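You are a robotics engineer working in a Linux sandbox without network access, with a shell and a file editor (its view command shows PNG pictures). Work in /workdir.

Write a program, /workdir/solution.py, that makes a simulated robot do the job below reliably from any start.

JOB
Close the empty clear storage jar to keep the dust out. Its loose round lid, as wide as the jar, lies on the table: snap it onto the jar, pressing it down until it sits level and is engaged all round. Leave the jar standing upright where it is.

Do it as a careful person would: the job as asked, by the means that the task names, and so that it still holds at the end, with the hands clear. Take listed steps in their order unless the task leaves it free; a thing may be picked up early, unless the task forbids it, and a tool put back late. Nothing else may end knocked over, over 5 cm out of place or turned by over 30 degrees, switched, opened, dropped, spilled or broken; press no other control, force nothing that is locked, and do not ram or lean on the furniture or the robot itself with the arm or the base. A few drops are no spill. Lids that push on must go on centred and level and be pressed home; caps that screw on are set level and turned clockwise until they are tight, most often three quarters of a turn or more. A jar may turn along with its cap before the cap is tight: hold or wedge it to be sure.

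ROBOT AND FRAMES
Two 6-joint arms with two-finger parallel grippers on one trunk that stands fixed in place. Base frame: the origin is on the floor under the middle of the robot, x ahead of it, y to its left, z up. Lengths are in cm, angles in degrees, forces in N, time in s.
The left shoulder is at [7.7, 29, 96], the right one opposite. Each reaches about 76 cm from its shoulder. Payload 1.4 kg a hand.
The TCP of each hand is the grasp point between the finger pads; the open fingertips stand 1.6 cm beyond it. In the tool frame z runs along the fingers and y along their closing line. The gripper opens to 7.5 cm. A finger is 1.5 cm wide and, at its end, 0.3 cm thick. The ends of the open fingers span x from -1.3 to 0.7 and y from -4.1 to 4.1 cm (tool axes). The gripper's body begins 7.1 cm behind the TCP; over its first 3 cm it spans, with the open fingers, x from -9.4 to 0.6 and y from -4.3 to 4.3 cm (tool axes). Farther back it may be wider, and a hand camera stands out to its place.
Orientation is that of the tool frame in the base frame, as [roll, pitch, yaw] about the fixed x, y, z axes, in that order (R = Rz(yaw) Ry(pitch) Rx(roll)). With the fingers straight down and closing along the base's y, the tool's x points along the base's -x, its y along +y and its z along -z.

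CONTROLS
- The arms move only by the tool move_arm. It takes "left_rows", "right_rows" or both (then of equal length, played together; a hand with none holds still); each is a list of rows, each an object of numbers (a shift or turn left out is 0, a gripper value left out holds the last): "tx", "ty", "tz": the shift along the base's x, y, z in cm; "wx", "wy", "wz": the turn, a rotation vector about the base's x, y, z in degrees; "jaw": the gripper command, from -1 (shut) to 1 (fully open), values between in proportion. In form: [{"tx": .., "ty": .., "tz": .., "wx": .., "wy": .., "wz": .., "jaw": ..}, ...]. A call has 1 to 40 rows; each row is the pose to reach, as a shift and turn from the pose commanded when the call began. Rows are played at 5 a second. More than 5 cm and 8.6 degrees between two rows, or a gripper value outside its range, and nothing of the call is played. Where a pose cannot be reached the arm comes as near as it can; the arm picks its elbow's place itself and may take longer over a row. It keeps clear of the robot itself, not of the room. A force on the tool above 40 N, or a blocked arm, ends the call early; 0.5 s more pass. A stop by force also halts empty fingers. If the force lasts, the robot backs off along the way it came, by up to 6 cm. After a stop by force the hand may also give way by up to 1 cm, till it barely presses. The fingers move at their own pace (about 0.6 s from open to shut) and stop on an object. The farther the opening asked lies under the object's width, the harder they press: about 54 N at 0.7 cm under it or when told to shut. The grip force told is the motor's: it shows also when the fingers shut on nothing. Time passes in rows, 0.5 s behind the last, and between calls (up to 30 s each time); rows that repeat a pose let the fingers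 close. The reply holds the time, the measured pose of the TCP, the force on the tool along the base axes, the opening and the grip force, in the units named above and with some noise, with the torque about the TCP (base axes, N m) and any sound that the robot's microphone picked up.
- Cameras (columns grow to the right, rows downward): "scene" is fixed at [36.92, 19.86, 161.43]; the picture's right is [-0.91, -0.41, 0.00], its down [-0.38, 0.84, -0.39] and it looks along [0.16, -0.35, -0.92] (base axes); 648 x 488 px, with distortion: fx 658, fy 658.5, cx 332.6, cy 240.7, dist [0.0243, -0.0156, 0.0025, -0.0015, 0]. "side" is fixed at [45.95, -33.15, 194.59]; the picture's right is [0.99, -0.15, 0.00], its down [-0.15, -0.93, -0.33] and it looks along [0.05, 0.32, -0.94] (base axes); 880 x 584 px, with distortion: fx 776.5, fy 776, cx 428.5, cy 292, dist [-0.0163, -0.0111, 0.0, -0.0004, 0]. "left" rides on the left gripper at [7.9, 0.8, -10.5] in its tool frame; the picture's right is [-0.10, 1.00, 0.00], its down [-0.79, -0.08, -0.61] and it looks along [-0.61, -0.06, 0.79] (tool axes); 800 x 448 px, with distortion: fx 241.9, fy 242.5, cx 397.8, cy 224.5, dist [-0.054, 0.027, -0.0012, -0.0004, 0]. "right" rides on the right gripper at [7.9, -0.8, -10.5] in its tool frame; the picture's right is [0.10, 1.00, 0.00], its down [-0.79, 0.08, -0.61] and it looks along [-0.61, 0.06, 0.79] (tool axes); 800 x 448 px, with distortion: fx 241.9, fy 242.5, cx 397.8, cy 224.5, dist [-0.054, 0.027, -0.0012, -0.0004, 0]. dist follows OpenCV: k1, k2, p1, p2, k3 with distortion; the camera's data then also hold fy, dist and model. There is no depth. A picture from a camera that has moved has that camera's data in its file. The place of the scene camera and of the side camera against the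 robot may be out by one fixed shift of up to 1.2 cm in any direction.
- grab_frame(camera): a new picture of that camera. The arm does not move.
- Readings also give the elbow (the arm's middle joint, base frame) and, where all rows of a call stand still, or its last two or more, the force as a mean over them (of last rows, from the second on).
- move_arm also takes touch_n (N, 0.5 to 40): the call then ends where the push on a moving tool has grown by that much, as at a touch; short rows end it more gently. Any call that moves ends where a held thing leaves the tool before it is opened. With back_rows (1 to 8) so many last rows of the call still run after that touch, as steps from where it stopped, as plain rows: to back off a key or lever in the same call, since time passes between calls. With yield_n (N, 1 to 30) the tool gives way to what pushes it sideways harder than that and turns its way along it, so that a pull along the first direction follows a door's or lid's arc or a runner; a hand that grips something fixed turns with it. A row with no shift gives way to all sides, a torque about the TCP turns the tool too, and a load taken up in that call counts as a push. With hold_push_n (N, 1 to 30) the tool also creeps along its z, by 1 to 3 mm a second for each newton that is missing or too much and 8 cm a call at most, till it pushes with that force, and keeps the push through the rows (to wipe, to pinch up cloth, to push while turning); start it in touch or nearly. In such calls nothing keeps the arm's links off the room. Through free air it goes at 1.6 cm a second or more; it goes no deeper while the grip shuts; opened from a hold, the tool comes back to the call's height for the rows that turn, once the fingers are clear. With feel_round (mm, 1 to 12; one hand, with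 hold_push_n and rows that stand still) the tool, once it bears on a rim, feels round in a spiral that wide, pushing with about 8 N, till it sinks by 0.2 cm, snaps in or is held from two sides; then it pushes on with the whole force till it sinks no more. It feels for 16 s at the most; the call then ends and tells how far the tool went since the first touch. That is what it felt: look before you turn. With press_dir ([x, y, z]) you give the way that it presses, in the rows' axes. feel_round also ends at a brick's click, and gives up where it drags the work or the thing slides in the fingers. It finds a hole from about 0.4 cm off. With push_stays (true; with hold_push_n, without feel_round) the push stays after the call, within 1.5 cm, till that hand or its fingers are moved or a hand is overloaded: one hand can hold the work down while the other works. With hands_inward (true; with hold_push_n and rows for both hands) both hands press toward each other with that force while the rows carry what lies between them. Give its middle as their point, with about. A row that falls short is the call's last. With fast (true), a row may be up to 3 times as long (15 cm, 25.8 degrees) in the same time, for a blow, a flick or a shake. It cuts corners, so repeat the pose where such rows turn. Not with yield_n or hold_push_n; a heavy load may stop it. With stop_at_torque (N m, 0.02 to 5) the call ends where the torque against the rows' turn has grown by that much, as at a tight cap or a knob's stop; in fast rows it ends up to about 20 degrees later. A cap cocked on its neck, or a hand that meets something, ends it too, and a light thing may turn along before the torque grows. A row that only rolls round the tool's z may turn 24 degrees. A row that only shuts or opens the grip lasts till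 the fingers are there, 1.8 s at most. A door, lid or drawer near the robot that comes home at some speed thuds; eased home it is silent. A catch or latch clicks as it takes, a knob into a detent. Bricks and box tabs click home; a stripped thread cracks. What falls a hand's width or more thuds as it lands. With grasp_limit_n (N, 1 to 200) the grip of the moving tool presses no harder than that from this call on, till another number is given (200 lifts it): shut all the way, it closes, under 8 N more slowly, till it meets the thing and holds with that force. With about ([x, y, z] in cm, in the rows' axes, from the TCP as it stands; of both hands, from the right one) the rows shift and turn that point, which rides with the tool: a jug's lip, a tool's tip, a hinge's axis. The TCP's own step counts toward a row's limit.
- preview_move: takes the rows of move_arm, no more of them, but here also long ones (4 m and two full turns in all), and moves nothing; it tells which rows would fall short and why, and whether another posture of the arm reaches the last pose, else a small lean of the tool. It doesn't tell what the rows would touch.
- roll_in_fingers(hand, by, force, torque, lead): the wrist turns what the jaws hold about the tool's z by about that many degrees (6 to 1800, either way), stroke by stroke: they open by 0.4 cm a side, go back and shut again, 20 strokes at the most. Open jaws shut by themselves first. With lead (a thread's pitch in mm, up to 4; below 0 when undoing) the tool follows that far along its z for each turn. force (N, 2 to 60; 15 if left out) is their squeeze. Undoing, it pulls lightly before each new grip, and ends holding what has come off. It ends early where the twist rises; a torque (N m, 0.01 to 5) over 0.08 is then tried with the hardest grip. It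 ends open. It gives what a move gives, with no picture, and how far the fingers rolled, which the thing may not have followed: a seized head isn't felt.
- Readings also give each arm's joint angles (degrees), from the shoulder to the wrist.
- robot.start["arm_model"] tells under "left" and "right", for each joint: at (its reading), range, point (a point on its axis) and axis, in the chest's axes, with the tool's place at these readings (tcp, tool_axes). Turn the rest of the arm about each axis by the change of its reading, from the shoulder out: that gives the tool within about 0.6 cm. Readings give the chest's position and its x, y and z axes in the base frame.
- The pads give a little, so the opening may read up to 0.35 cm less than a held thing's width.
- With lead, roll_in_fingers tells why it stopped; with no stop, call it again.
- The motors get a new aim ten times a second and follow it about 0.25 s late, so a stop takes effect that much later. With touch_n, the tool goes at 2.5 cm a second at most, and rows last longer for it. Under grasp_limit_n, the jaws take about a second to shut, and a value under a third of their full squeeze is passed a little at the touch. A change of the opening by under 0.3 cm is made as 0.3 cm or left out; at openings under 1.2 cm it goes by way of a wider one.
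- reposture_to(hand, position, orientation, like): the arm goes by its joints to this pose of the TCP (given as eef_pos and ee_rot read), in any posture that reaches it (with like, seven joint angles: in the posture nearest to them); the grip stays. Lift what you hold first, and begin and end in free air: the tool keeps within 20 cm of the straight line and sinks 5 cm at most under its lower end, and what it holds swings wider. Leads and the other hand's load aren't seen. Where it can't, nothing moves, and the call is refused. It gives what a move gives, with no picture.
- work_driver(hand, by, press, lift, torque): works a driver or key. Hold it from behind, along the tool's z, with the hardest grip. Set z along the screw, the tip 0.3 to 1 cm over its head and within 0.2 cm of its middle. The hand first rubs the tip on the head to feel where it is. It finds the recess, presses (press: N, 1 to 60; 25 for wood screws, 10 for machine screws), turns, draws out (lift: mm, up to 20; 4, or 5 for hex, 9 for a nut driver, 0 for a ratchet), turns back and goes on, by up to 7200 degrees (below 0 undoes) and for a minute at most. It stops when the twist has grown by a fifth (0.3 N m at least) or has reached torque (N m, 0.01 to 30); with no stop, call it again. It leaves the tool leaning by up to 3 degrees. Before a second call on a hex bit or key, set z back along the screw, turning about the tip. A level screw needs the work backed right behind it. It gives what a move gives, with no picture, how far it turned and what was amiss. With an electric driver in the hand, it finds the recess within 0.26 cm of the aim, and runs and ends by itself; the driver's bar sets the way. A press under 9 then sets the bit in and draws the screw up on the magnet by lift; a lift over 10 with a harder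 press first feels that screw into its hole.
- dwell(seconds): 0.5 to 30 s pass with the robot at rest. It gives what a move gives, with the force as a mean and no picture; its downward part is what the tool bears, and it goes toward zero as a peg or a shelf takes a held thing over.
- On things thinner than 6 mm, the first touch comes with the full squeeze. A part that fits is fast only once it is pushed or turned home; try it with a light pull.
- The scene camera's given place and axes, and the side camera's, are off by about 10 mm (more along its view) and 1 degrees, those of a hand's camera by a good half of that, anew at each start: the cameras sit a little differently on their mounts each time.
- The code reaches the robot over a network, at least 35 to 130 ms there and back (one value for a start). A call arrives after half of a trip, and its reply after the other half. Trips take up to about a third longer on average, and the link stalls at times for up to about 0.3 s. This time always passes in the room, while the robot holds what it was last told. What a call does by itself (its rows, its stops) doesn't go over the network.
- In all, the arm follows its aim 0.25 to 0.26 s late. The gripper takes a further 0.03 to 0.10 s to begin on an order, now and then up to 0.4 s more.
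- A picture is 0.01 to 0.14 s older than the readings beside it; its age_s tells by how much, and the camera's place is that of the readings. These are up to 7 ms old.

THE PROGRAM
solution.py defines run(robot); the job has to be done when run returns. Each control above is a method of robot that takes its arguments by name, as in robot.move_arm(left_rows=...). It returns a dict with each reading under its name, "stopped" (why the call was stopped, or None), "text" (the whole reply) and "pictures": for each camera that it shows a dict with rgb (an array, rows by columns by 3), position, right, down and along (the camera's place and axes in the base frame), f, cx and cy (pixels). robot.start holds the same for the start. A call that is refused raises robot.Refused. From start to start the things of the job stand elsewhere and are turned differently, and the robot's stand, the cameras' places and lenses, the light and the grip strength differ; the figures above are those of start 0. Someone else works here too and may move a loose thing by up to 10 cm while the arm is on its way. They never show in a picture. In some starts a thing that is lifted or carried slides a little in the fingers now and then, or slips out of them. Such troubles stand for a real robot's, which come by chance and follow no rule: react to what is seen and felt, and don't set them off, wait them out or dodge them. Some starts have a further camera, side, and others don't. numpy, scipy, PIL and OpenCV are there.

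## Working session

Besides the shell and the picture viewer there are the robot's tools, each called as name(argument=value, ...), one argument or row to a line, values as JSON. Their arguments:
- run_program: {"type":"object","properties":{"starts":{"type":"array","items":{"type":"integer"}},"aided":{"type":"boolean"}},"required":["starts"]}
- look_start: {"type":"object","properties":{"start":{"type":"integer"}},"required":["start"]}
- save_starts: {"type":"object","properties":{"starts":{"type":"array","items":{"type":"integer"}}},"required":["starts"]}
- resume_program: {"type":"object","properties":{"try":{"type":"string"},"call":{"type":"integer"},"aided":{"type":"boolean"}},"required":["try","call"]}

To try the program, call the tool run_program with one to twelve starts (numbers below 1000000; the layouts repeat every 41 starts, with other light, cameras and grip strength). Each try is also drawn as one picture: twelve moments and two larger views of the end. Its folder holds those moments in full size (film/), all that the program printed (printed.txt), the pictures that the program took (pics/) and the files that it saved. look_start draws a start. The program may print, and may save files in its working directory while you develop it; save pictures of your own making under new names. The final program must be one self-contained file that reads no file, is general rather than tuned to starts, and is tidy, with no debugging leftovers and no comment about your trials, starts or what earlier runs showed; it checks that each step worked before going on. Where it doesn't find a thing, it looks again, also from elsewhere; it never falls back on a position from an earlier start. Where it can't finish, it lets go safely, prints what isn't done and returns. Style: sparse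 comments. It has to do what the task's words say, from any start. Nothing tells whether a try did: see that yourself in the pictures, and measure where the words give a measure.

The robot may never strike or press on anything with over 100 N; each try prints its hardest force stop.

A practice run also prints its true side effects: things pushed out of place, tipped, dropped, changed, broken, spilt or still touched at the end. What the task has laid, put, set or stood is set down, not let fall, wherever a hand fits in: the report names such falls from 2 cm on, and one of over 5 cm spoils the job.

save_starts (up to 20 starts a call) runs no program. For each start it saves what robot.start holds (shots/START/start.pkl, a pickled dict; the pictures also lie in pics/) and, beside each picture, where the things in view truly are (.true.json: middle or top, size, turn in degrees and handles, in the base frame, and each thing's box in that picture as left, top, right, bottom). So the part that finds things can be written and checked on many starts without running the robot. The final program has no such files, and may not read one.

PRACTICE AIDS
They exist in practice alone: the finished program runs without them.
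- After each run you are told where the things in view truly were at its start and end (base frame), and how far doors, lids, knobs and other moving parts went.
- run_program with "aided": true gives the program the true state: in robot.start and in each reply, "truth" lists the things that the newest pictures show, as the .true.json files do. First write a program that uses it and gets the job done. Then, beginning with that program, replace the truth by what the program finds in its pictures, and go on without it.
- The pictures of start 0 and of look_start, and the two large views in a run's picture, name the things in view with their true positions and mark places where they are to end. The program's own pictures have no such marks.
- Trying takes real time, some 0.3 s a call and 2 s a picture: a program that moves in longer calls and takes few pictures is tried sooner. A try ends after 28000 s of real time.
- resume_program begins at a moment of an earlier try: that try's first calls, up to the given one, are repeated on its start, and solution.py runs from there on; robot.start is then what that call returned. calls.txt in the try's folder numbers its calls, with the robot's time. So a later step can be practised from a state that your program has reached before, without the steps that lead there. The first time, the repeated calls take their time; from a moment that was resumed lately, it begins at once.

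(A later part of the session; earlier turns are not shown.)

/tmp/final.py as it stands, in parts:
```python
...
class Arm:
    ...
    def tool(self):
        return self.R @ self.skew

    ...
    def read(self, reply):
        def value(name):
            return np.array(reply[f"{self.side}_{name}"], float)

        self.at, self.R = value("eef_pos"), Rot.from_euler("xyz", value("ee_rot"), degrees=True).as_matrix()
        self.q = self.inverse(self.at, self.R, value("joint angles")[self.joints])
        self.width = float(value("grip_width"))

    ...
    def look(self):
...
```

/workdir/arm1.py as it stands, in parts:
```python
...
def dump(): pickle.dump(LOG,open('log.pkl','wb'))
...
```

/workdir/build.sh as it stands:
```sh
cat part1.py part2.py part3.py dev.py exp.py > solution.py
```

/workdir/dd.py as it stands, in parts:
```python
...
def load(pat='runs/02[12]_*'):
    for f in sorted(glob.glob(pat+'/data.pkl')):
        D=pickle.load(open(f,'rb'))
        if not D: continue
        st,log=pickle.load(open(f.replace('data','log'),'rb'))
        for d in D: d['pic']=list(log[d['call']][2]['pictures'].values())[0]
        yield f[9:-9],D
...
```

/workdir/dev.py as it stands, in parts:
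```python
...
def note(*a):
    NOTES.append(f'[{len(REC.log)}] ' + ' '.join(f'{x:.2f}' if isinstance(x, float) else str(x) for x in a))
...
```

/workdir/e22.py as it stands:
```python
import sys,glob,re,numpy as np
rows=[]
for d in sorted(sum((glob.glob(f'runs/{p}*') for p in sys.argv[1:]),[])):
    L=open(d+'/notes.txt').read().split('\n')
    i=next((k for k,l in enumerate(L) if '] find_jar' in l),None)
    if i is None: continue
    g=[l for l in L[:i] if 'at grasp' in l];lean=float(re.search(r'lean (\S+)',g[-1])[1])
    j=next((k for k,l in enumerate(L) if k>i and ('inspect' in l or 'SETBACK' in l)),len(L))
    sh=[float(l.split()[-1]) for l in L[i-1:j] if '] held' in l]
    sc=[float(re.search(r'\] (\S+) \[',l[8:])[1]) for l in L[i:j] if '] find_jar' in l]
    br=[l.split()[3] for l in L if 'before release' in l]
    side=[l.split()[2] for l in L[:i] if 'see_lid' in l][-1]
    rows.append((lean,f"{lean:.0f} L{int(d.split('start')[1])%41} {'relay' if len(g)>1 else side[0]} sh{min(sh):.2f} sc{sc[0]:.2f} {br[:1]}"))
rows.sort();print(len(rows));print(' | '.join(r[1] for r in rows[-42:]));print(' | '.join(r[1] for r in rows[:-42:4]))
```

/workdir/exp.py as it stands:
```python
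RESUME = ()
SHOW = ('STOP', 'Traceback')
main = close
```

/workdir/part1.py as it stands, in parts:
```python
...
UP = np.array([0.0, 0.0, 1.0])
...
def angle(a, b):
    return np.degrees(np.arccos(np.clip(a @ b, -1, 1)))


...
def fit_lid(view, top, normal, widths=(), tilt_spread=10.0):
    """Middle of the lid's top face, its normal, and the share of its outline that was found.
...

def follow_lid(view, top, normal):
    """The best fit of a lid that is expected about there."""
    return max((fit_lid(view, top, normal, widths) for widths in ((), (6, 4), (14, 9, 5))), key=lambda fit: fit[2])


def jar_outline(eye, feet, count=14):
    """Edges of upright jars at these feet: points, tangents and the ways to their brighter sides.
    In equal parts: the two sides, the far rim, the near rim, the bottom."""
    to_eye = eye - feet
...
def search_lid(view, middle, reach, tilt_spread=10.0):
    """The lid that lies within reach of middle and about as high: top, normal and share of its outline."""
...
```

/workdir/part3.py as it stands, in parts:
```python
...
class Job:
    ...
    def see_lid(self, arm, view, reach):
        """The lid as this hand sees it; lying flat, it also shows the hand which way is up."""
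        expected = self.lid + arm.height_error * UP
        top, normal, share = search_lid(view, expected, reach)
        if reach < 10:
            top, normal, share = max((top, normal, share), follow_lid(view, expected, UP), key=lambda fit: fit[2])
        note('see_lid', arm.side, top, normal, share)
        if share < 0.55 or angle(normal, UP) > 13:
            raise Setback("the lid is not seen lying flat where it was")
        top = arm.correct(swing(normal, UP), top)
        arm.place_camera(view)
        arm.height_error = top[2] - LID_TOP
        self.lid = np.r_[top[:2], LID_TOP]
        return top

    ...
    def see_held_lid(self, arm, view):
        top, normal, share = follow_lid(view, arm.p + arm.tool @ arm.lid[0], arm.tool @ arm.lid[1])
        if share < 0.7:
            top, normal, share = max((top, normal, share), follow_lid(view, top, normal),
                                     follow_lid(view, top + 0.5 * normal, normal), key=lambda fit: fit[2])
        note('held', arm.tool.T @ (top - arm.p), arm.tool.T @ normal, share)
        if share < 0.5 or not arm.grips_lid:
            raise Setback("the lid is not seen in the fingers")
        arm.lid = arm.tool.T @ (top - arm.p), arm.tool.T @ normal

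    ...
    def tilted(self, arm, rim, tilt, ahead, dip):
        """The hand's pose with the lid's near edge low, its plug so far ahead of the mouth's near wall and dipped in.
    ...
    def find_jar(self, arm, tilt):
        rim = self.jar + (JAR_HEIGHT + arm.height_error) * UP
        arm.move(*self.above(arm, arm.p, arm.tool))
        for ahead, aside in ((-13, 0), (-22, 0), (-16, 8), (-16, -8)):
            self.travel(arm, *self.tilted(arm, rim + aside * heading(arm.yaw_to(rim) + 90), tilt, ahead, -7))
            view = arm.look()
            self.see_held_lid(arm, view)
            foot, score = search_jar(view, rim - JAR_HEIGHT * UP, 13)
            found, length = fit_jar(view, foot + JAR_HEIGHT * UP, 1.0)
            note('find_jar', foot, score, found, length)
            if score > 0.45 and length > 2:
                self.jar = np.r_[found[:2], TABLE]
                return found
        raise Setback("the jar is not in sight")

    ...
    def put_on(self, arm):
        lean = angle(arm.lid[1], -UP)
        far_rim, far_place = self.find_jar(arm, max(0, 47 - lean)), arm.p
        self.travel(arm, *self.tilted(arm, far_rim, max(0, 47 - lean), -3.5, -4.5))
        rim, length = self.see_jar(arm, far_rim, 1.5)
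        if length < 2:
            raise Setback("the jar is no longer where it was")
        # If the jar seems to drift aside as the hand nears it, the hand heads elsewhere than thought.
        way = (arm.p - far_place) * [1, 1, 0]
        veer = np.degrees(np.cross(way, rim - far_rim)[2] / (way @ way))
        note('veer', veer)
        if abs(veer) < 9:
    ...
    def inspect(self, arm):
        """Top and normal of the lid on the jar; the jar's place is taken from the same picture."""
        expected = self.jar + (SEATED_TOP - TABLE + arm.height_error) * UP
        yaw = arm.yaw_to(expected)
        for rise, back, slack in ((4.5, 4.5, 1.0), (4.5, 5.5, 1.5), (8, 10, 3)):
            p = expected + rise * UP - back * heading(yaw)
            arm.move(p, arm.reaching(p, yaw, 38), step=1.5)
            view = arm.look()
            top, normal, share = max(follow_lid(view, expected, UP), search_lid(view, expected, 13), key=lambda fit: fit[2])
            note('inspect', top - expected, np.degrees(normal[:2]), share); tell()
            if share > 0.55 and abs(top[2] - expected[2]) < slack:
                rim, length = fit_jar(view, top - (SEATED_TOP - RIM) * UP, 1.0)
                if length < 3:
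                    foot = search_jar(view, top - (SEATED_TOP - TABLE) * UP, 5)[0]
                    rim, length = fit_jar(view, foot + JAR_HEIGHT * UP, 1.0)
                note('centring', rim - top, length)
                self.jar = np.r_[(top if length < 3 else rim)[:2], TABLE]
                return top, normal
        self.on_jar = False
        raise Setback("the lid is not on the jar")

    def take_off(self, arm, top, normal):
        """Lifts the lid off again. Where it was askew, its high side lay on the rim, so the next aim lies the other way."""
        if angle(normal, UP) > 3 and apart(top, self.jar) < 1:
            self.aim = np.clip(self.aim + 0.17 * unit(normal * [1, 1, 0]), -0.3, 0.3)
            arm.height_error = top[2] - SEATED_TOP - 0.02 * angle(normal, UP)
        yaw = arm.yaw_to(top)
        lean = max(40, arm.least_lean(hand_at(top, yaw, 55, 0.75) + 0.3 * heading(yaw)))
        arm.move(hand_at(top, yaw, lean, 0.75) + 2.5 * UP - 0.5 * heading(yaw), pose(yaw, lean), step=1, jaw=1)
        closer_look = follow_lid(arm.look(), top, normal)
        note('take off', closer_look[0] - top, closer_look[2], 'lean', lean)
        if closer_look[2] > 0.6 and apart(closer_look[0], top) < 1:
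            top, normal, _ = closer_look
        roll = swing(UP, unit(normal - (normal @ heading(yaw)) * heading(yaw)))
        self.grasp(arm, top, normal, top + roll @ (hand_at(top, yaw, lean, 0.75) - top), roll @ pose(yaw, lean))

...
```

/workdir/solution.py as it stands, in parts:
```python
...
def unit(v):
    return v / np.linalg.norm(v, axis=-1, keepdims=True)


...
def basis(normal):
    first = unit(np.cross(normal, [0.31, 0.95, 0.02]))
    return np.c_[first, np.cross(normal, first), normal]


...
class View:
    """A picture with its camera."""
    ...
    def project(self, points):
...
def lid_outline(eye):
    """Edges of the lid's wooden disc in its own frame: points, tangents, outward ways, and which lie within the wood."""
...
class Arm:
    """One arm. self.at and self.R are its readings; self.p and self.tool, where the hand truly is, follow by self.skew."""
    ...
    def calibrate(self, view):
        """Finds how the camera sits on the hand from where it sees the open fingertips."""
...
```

View /workdir/m.png

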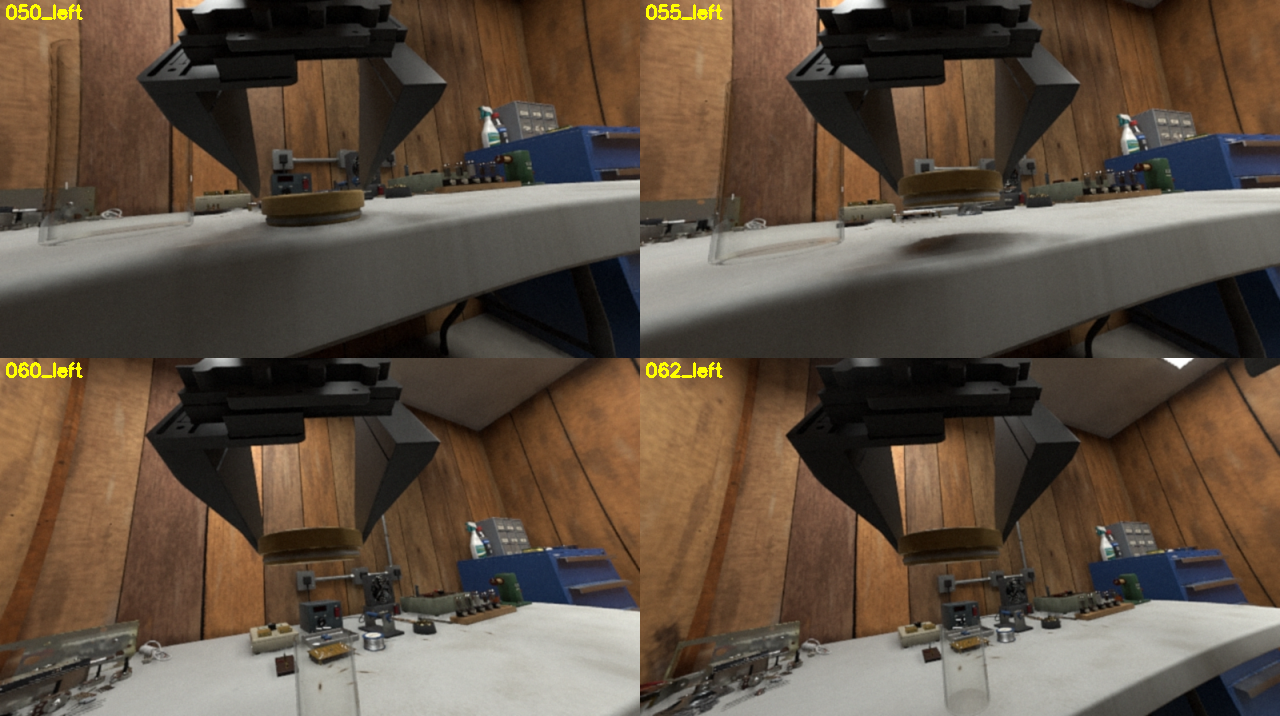

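```bash
cd /workdir && python3 - <<'EOF'
s=open('part1.py').read()
def rep(a,b):
    global s
    assert s.count(a)==1,(s.count(a),a)
    s=s.replace(a,b)
rep('''def follow_lid(view, top, normal):
    """The best fit of a lid that is expected about there."""
    return max((fit_lid(view, top, normal, widths) for widths in ((), (6, 4), (14, 9, 5))), key=lambda fit: fit[2])
''','''def follow_lid(view, top, normal):
    """Fits of a lid that is expected about there."""
    return [fit_lid(view, top, normal, widths) for widths in ((), (6, 4), (14, 9, 5))]


def best_fit(fits):
    return max(fits, key=lambda fit: fit[2])
''')
open('part1.py','w').write(s)
s=open('part3.py').read()
rep('''            top, normal, share = max((top, normal, share), follow_lid(view, expected, UP), key=lambda fit: fit[2])''',
'''            top, normal, share = best_fit([(top, normal, share), *follow_lid(view, expected, UP)])''')
rep('''        top, normal, share = follow_lid(view, arm.p + arm.tool @ arm.lid[0], arm.tool @ arm.lid[1])
        if share < 0.7:
            top, normal, share = max((top, normal, share), follow_lid(view, top, normal),
                                     follow_lid(view, top + 0.5 * normal, normal), key=lambda fit: fit[2])
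        note('held', arm.tool.T @ (top - arm.p), arm.tool.T @ normal, share)
        if share < 0.5 or not arm.grips_lid:''','''        """Follows the lid as it slides in the fingers. Seen edge-on its tilt is ambiguous, so the last one is favoured."""
        was, facing = arm.p + arm.tool @ arm.lid[0], arm.tool @ arm.lid[1]
        fits = follow_lid(view, was, facing)
        top, _, share = best_fit(fits)
        if share < 0.7:
            fits += follow_lid(view, top, facing) + follow_lid(view, top + 0.5 * facing, facing)
        top, normal, share = max(fits, key=lambda fit: fit[2] - 0.015 * angle(fit[1], facing))
        note('held', arm.tool.T @ (top - arm.p), arm.tool.T @ normal, share)
        if share < 0.42 or not arm.grips_lid:''')
rep('''max(follow_lid(view, expected, UP), search_lid(view, expected, 13), key=lambda fit: fit[2])''','''best_fit([*follow_lid(view, expected, UP), search_lid(view, expected, 13)])''')
rep("closer_look = follow_lid(arm.look(), top, normal)","closer_look = best_fit(follow_lid(arm.look(), top, normal))")
rep("self.find_jar(arm, max(0, 47 - lean)), arm.p","self.find_jar(arm, 47 - lean), arm.p")
rep("self.tilted(arm, far_rim, max(0, 47 - lean), -3.5, -4.5)","self.tilted(arm, far_rim, 47 - lean, -3.5, -4.5)")
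rep("            if score > 0.45 and length > 2:","            if length > (2 if score > 0.45 else 4.5):")
open('part3.py','w').write(s)
EOF
sh build.sh; python3 -c "print([26+41*k for k in range(120,128)])"
```

```text
[4946, 4987, 5028, 5069, 5110, 5151, 5192, 5233]
```

run_program(
  starts=[4003,4044,4946,4987,5028,5069,5110,5151],
  aided=true,
)

```text
start 4003: the program ran to its end; ended at 699 s after 241 calls; force stops 0; side effects: jar/cap on the floor; picture: runs/035_start4003/film.png
truly, at the start (base frame, cm): glass storage jar middle [68.6, 7.6, 79.7], turned 154.0 degrees
truly, at the end (base frame, cm): glass storage jar middle [68.7, 7.3, 79.7], turned 149.0 degrees
truly, parts that move: temperature dial turns from 0 (shut) to 270 (open) degrees: 0 at the start, 0 to 0 on the way, 0 at the end; soldering station switch turns from 0 (shut) to 24 (open) degrees: -0 at the start, -0 to -0 on the way, -0 at the end
Setback: the lid lay askew.
Setback: the left arm was stopped (stopped in row 12 (left hand): the held thing left the tool; the commanded pose is now the measured one).
Setback: the lid is not seen lying flat where it was.
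Setback: the lid is not seen lying flat where it was.
Setback: the lid is not seen lying flat where it was.
Setback: the lid is not seen lying flat where it was.
Setback: the lid is not seen lying flat where it was.
Setback: the lid is not seen lying flat where it was.
Setback: the lid is not seen lying flat where it was.
Not done: the jar is not closed, as the lid is not seen lying flat where it was.
[80] STOPPED stopped in row 12 (left hand): the held thing left the tool; the commanded pose is now the measured one

start 4044: the program ran to its end; ended at 179 s after 70 calls; force stops 0; side effects: none; picture: runs/035_start4044/film.png
truly, at the start (base frame, cm): glass storage jar middle [68.6, 7.6, 79.7], turned 154.0 degrees
truly, at the end (base frame, cm): glass storage jar middle [68.6, 7.6, 79.7], turned 154.0 degrees
truly, parts that move: temperature dial turns from 0 (shut) to 270 (open) degrees: 0 at the start, 0 to 0 on the way, 0 at the end; soldering station switch turns from 0 (shut) to 24 (open) degrees: -0 at the start, -0 to -0 on the way, -0 at the end
The lid is snapped on and sits level.

start 4946: the program ran to its end; ended at 183 s after 72 calls; force stops 0; side effects: none; picture: runs/035_start4946/film.png
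truly, at the start (base frame, cm): glass storage jar middle [68.6, 7.6, 79.7], turned 154.0 degrees
truly, at the end (base frame, cm): glass storage jar middle [68.6, 7.6, 79.7], turned 154.0 degrees
truly, parts that move: temperature dial turns from 0 (shut) to 270 (open) degrees: 0 at the start, 0 to 0 on the way, 0 at the end
The lid is snapped on and sits level.

start 4987: the program ran to its end; ended at 246 s after 113 calls; force stops 0; side effects: none; picture: runs/035_start4987/film.png
truly, at the start (base frame, cm): glass storage jar middle [68.6, 7.6, 79.7], turned 154.0 degrees; lid middle [69.0, -5.0, 74.9], turned -90.0 degrees
truly, at the end (base frame, cm): glass storage jar middle [68.9, 7.3, 79.7], turned 152.0 degrees
truly, parts that move: temperature dial turns from 0 (shut) to 270 (open) degrees: 0 at the start, 0 to 0 on the way, 0 at the end; meter range dial turns from 0 (shut) to 180 (open) degrees: 0 at the start, 0 to 0 on the way, 0 at the end
Setback: the lid lay askew.
The lid is snapped on and sits level.

start 5028: the program ran to its end; ended at 194 s after 77 calls; force stops 0; side effects: none; picture: runs/035_start5028/film.png
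truly, at the start (base frame, cm): glass storage jar middle [68.6, 7.6, 79.7], turned 154.0 degrees; lid middle [69.0, -5.0, 74.9], turned -90.0 degrees
truly, at the end (base frame, cm): glass storage jar middle [68.6, 7.6, 79.7], turned 154.0 degrees
truly, parts that move: temperature dial turns from 0 (shut) to 270 (open) degrees: 0 at the start, 0 to 0 on the way, 0 at the end
The lid is snapped on and sits level.

start 5069: the program ran to its end; ended at 199 s after 87 calls; force stops 0; side effects: none; picture: runs/035_start5069/film.png
truly, at the start (base frame, cm): glass storage jar middle [68.6, 7.6, 79.7], turned 154.0 degrees; lid middle [69.0, -5.0, 74.9], turned -90.0 degrees
truly, at the end (base frame, cm): glass storage jar middle [68.6, 7.6, 79.7], turned 154.0 degrees
truly, parts that move: temperature dial turns from 0 (shut) to 270 (open) degrees: 0 at the start, 0 to 0 on the way, 0 at the end; soldering station switch turns from 0 (shut) to 24 (open) degrees: -0 at the start, -0 to -0 on the way, -0 at the end
The lid is snapped on and sits level.

start 5110: the program ran to its end; ended at 243 s after 110 calls; force stops 0; side effects: none; picture: runs/035_start5110/film.png
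truly, at the start (base frame, cm): glass storage jar middle [68.6, 7.6, 79.7], turned 154.0 degrees; lid middle [69.0, -5.0, 74.9], turned -90.0 degrees
truly, at the end (base frame, cm): glass storage jar middle [68.4, 7.8, 79.7], turned 154.0 degrees
truly, parts that move: temperature dial turns from 0 (shut) to 270 (open) degrees: 0 at the start, 0 to 0 on the way, 0 at the end
Setback: the lid has not gone into the mouth.
The lid is snapped on and sits level.

start 5151: the program ran to its end; ended at 174 s after 68 calls; force stops 0; side effects: none; picture: runs/035_start5151/film.png
truly, at the start (base frame, cm): glass storage jar middle [68.6, 7.6, 79.7], turned 154.0 degrees; lid middle [69.0, -5.0, 74.9], turned -90.0 degrees
truly, at the end (base frame, cm): glass storage jar middle [68.6, 7.6, 79.7], turned 154.0 degrees
truly, parts that move: temperature dial turns from 0 (shut) to 270 (open) degrees: 0 at the start, 0 to 0 on the way, 0 at the end
The lid is snapped on and sits level.
```

```bash
cd /workdir && for r in 4003 4987 5110; do echo == $r; sed 's/np.float64//g; s/array//g' runs/035_start$r/notes.txt | awk '/at grasp/{n++} n>=2' | grep -E "at grasp|held|check|before|inspect|T |SETB|take off|width" | cut -c1-105 | head -30; done;  python3 e22.py 035
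```

```text
== 4003
[39] at grasp [-0.11  0.06 -0.3 ] lean 56.00 skew [-0.44  0.82  0.45]
[40] width 6.88
[42] held [-0.49 -0.    0.54] [-0.86  0.01 -0.52] 0.51
[45] held [-0.33  0.02  0.68] [-0.85 -0.   -0.52] 0.71
[47] held [-0.24 -0.02  0.66] [-0.86 -0.   -0.51] 0.64
[47]    check err [ 0.14 -0.04 -0.18] tilt 13.31 8 lean 46.29
[49] held [ 0.19 -0.02  0.91] [-0.88  0.   -0.48] 0.64
[49]    check err [ 0.74 -0.02 -0.28] tilt 6.89 10 lean 68.17
[54] held [ 0.13 -0.01  0.87] [-0.87  0.   -0.5 ] 0.53
[54]    check err [ 0.58 -0.16 -0.31] tilt 10.23 12 lean 70.13
[58] held [ 0.23 -0.02  1.01] [-0.89  0.01 -0.46] 0.53
[58]    check err [ 0.72 -0.17 -0.41] tilt 6.37 11 lean 68.93
[62] held [ 0.04 -0.03  0.92] [-0.86 -0.   -0.52] 0.60
[62]    check err [ 0.86 -0.21 -0.21] tilt 14.28 16 lean 73.14
[62]    T held lid-rim [-0.5   0.5   1.65] tilt 16 jar [68.6, 7.6, 79.7] 0
[62] before release 0.18 2.40
[66] inspect [ 0.12 -0.38  0.1 ] [ 12.5  -16.19] 0.68
[66]    T  lid-rim [-0.3   0.3   0.65] tilt 23 jar [68.6, 7.6, 79.7] 0
[68] take off [-0.    0.06  0.06] 0.69 lean 47.50
[69] at grasp [-0.01  0.12 -0.05] lean 48.15 skew [0.58 0.83 1.4 ]
[70] width 6.85
[72] held [ 0.23 -0.01  0.78] [-0.95 -0.07 -0.3 ] 0.47
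[72] SETBACK the lid lay askew
[79] held [ 0.53 -0.    0.77] [-0.97 -0.07 -0.22] 0.48
[80] STOPPED stopped in row 12 (left hand): the held thing left the tool; the commanded pose is now the m
[80] SETBACK the left arm was stopped (stopped in row 12 (left hand): the held thing left the tool; the c
[101] SETBACK the lid is not seen lying flat where it was
[123] SETBACK the lid is not seen lying flat where it was
[145] SETBACK the lid is not seen lying flat where it was
[167] SETBACK the lid is not seen lying flat where it was
== 4987
[36] at grasp [ 0.01 -0.12  0.03] lean 59.50 skew [-0.57  2.24  0.83]
[37] width 6.80
[39] held [ 1.18  0.72 -0.98] [-0.89  0.01 -0.45] 0.62
[42] held [ 1.18  0.72 -0.88] [-0.9   0.01 -0.43] 0.54
[44] held [ 1.18  0.71 -0.87] [-0.9   0.01 -0.43] 0.62
[44]    check err [-1.88  0.7   0.11] tilt 17.34 12 lean 47.21
[46] held [ 0.98  0.68 -0.9 ] [-0.87  0.01 -0.49] 0.51
[46]    check err [-1.16  0.37 -0.94] tilt 10.21 12 lean 71.08
[51] held [ 1.    0.66 -0.74] [-0.89  0.01 -0.46] 0.63
[51]    check err [-1.62  0.66 -0.77] tilt 4.47 8 lean 67.02
[54] held [ 0.96  0.67 -0.81] [-0.88  0.01 -0.48] 0.61
[54]    check err [-1.04  0.5  -0.78] tilt 7.51 10 lean 68.99
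[58] held [ 0.93  0.63 -0.72] [-0.88  0.02 -0.47] 0.55
[58]    check err [-1.74  0.53 -0.79] tilt 6.19 9 lean 68.01
[62] held [ 1.02  0.66 -0.76] [-0.89  0.01 -0.46] 0.56
[62]    check err [-1.14  0.37 -0.83] tilt 5.68 9 lean 68.61
[66] held [ 1.11  0.7  -0.88] [-0.89  0.01 -0.45] 0.51
[66]    check err [-0.95  0.27 -0.91] tilt 5.70 9 lean 68.80
[70] held [ 1.18  0.71 -0.83] [-0.9   0.02 -0.43] 0.60
[70]    check err [-0.61  0.26 -1.09] tilt 5.38 10 lean 69.85
[70]    T held lid-rim [ 0.6  -0.6   1.55] tilt 10 jar [68.6, 7.6, 79.7] 0
[70] before release 0.22 2.90
[74] inspect [ 0.33 -0.69  0.1 ] [-8.06  7.62] 0.97
[74]    T  lid-rim [ 0.4  -0.3   0.65] tilt 15 jar [68.6, 7.6, 79.7] 0
[76] take off [ 0.21 -0.32  0.19] 0.81 lean 46.50
[77] at grasp [-0.13  0.04 -0.12] lean 46.60 skew [0.46 2.24 1.76]
[78] width 6.80
[80] held [ 0.02 -0.06  0.79] [-0.56  0.01 -0.83] 0.80
[80] SETBACK the lid lay askew
[87] held [-0.01 -0.08  0.77] [-0.58  0.   -0.82] 0.83
== 5110
[38] at grasp [-0.09 -0.03 -0.13] lean 57.00 skew [-0.76  0.85  0.76]
[39] width 6.86
[41] held [-0.63 -0.08  0.79] [-0.83 -0.01 -0.56] 0.51
[44] held [-0.32 -0.03  0.9 ] [-0.88  0.   -0.48] 0.60
[46] held [-0.37 -0.04  0.87] [-0.86 -0.01 -0.51] 0.64
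[46]    check err [ 0.23 -0.07 -0.27] tilt 7.81 5 lean 51.59
[48] held [-0.11 -0.01  0.75] [-0.88  0.01 -0.48] 0.68
[48]    check err [-0.45 -0.09 -0.52] tilt 9.21 14 lean 70.44
[53] held [-0.17 -0.01  0.68] [-0.86  0.01 -0.51] 0.69
[53]    check err [-0.01 -0.02 -0.4 ] tilt 13.25 16 lean 72.58
[57] held [-0.21 -0.02  0.67] [-0.85  0.01 -0.52] 0.66
[57]    check err [ 0.2   0.06 -0.35] tilt 12.41 15 lean 70.86
[61] held [-0.16 -0.04  0.71] [-0.87  0.   -0.5 ] 0.69
[61]    check err [-0.25 -0.08 -0.33] tilt 10.36 14 lean 70.47
[61]    T held lid-rim [-0.4   0.1   1.05] tilt 14 jar [68.6, 7.6, 79.8] 0
[61] before release 0.53 3.30
[61] SETBACK the lid has not gone into the mouth
[68] held [-0.28 -0.03  0.64] [-0.86  0.   -0.51] 0.68
[70] held [-0.24 -0.04  0.68] [-0.87  0.   -0.5 ] 0.71
[70]    check err [ 0.17 -0.01 -0.25] tilt 14.36 10 lean 45.66
[72] held [-0.43 -0.04  0.45] [-0.76  0.01 -0.65] 0.69
[72]    check err [-0.07 -0.14  0.05] tilt 17.58 11 lean 67.05
[77] held [-0.42 -0.05  0.45] [-0.76  0.03 -0.65] 0.51
[77]    check err [ 0.13 -0.08  0.04] tilt 8.02 1 lean 57.20
[81] held [-0.48 -0.08  0.47] [-0.76 -0.   -0.66] 0.55
[81]    check err [ 0.05 -0.14  0.13] tilt 7.04 1 lean 55.86
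[85] held [-0.36 -0.06  0.3 ] [-0.75  0.   -0.66] 0.53
[85]    check err [-0.13 -0.12  0.1 ] tilt 7.18 0 lean 56.11
[89] held [-0.32 -0.05  0.25] [-0.76 -0.   -0.65] 0.61
[89]    check err [-0.09 -0.02  0.05] tilt 7.37 1 lean 56.65
8
54 L26 relay sh0.67 sc0.65 ['0.28'] | 56 L26 relay sh0.53 sc0.55 ['0.18'] | 57 L26 relay sh0.55 sc0.61 ['0.12'] | 57 L26 relay sh0.60 sc0.58 ['0.53'] | 58 L26 relay sh0.55 sc0.60 ['0.06'] | 58 L26 relay sh0.63 sc0.61 ['0.09'] | 58 L26 relay sh0.65 sc0.57 ['0.27'] | 60 L26 relay sh0.51 sc0.55 ['0.22']
```

```bash
cd /workdir && cat > e23.py <<'EOF'
# collects held-lid looks (with truth) by replay: picture, camera in tool frame, prior, result, truth
import sys,pickle,types,glob,io,contextlib,importlib,re,numpy as np
from scipy.spatial.transform import Rotation as Rot
import solution as S
out=[]
for d in sorted(sum((glob.glob(f'runs/{p}*') for p in sys.argv[2:]),[])):
    st,log=pickle.load(open(f'{d}/log.pkl','rb'));L=open(d+'/notes.txt').read().split('\n')
    cal={};prior=None;chain=0
    for l in L:
        m=re.match(r'\[(\d+)\] calibrate (\w+)',l)
        if m:
            arm=S.Arm(types.SimpleNamespace(start=st),m[2],[]);S.note=lambda *a:None
            arm.calibrate(S.View(log[int(m[1])-1][2]['pictures'][m[2]]));cal[m[2]]=arm.mount
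        m=re.match(r'\[(\d+)\] at grasp .* lean (\S+)',l)
        if m: lean=float(m[2]);chain+=1;k=0
        m=re.match(r'\[(\d+)\] held \[([^\]]*)\] \[([^\]]*)\] (\S+)',l)
        if m:
            n,kw,r=log[int(m[1])-1];side=kw['camera']
            t={x['name'][:3]:x for x in r.get('truth',[])}
            out.append(dict(run=d[5:],call=int(m[1]),side=side,mount=cal[side],pic=r['pictures'][side],lean=lean,chain=chain,k=k,
                top=np.array(m[2].split(),float),normal=S.unit(np.array(m[3].split(),float)),share=float(m[4]),truth=t));k+=1
pickle.dump(out,open(sys.argv[1],'wb'));print(len(out))
EOF
python3 e23.py held26.pkl 035 034_start4003 029_start1010; cat > e24.py <<'EOF'
import sys,pickle,cv2,numpy as np,solution as S
D=pickle.load(open(sys.argv[1],'rb'));ims=[]
for key in sys.argv[2:]:
    run,call=key.split(':');e=next(e for e in D if e['run'].endswith(run) and e['call']==int(call))
    v=S.View(e['pic']);v.pos,v.axes=e['mount'];B=S.basis(e['normal'])
    pts=S.lid_outline((v.pos-e['top'])@B)[0];uv=v.project(e['top']+pts@B.T)
    x,y=(v.project(np.array([0,0,1.]))-[90,45]).astype(int)
    c=cv2.resize(e['pic']['rgb'][y:y+90,x:x+180,::-1].copy(),None,fx=3.5,fy=3.5,interpolation=cv2.INTER_CUBIC)
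    c=np.clip(c*1.5,0,255).astype(np.uint8)
    for p in uv[::2]: cv2.circle(c,tuple(((p-[x,y]+.5)*3.5).astype(int)),1,(255,255,0),-1)
    c=c[::-1,::-1].copy();cv2.putText(c,key,(5,20),0,0.7,(0,255,255),2);ims.append(c)
while len(ims)%2: ims.append(0*ims[0])
cv2.imwrite('m.png',np.vstack([np.hstack(ims[i:i+2]) for i in range(0,len(ims),2)]))
EOF
python3 e24.py held26.pkl 035_start4003:47 035_start4003:58 4987:39 4987:58 5110:61 5110:77
```

```text
126
```

View /workdir/m.png

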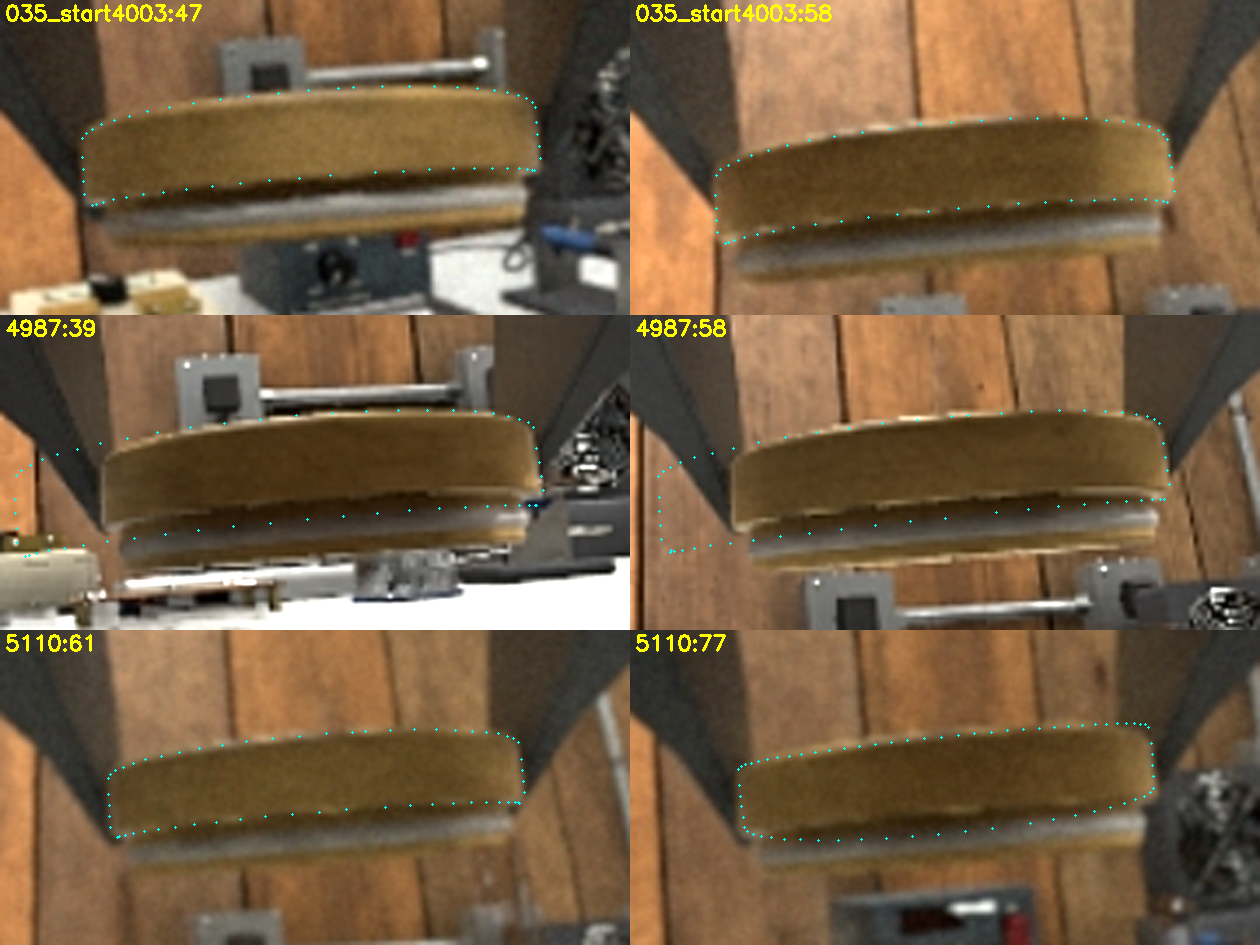

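```bash
cd /workdir; ls; wc -l part1.py part2.py part3.py dev.py exp.py; cat build.sh strip.py
```

```text
a.txt
arm1.py
b.txt
build.sh
cal.pkl
crop.py
d1.py
d2.py
d3.py
d4.py
d5.py
d6.py
d7.py
d8.py
dd.py
dev.py
e1.py
e10.py
e11.py
e12.py
e13.py
e14.py
e15.py
e16.py
e17.py
e18.py
e19.py
e2.py
e20.py
e21.py
e22.py
e23.py
e24.py
e3.py
e4.py
e5.py
e6.py
e7.py
e8.py
e9.py
exp.py
exp_fault.py
exp_plain.py
faults.txt
geo.py
held26.pkl
jars.pkl
kin.pkl
kin.py
lay.py
lib0.py
lids.pkl
m.png
mk_jars.py
mk_kin.py
mont.py
part1.py
part1_old.py
part1_v2.py
part1_v3.py
part2.py
part2_v2.py
part3.py
part3_v2.py
part3_v3.py
part3_v4.py
pics
replay.py
runs
shots
solution.py
start0
strip.py
t1.py
t10.py
t11.py
t12.py
t13.py
t14.py
t15.py
t2.py
t3.py
t4.py
t5.py
t6.py
t7.py
t8.py
t9.py
tmpd
vis0.py
  347 part1.py
  210 part2.py
  507 part3.py
   50 dev.py
    3 exp.py
 1117 total
cat part1.py part2.py part3.py dev.py exp.py > solution.py
import re, sys
src = ''.join(open(f'/workdir/part{i}.py').read() for i in (1, 2, 3))
out = []
for line in src.split('\n'):
    if re.match(r'\s*(note|check|state|tell)\(', line): continue
    out.append(line)
s = '\n'.join(out).replace('def close(robot):', 'def run(robot):')
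assert not re.search(r'\b(note|check|state|tell)\(|REC|truth', s), re.findall(r'.*(?:\b(?:note|check|state|tell)\(|REC|truth).*', s)
compile(s, 'solution.py', 'exec')
open(sys.argv[1] if len(sys.argv) > 1 else '/workdir/solution.py', 'w').write(s)
print(len(s.split('\n')), 'lines; longest', max(map(len, s.split('\n'))))
```

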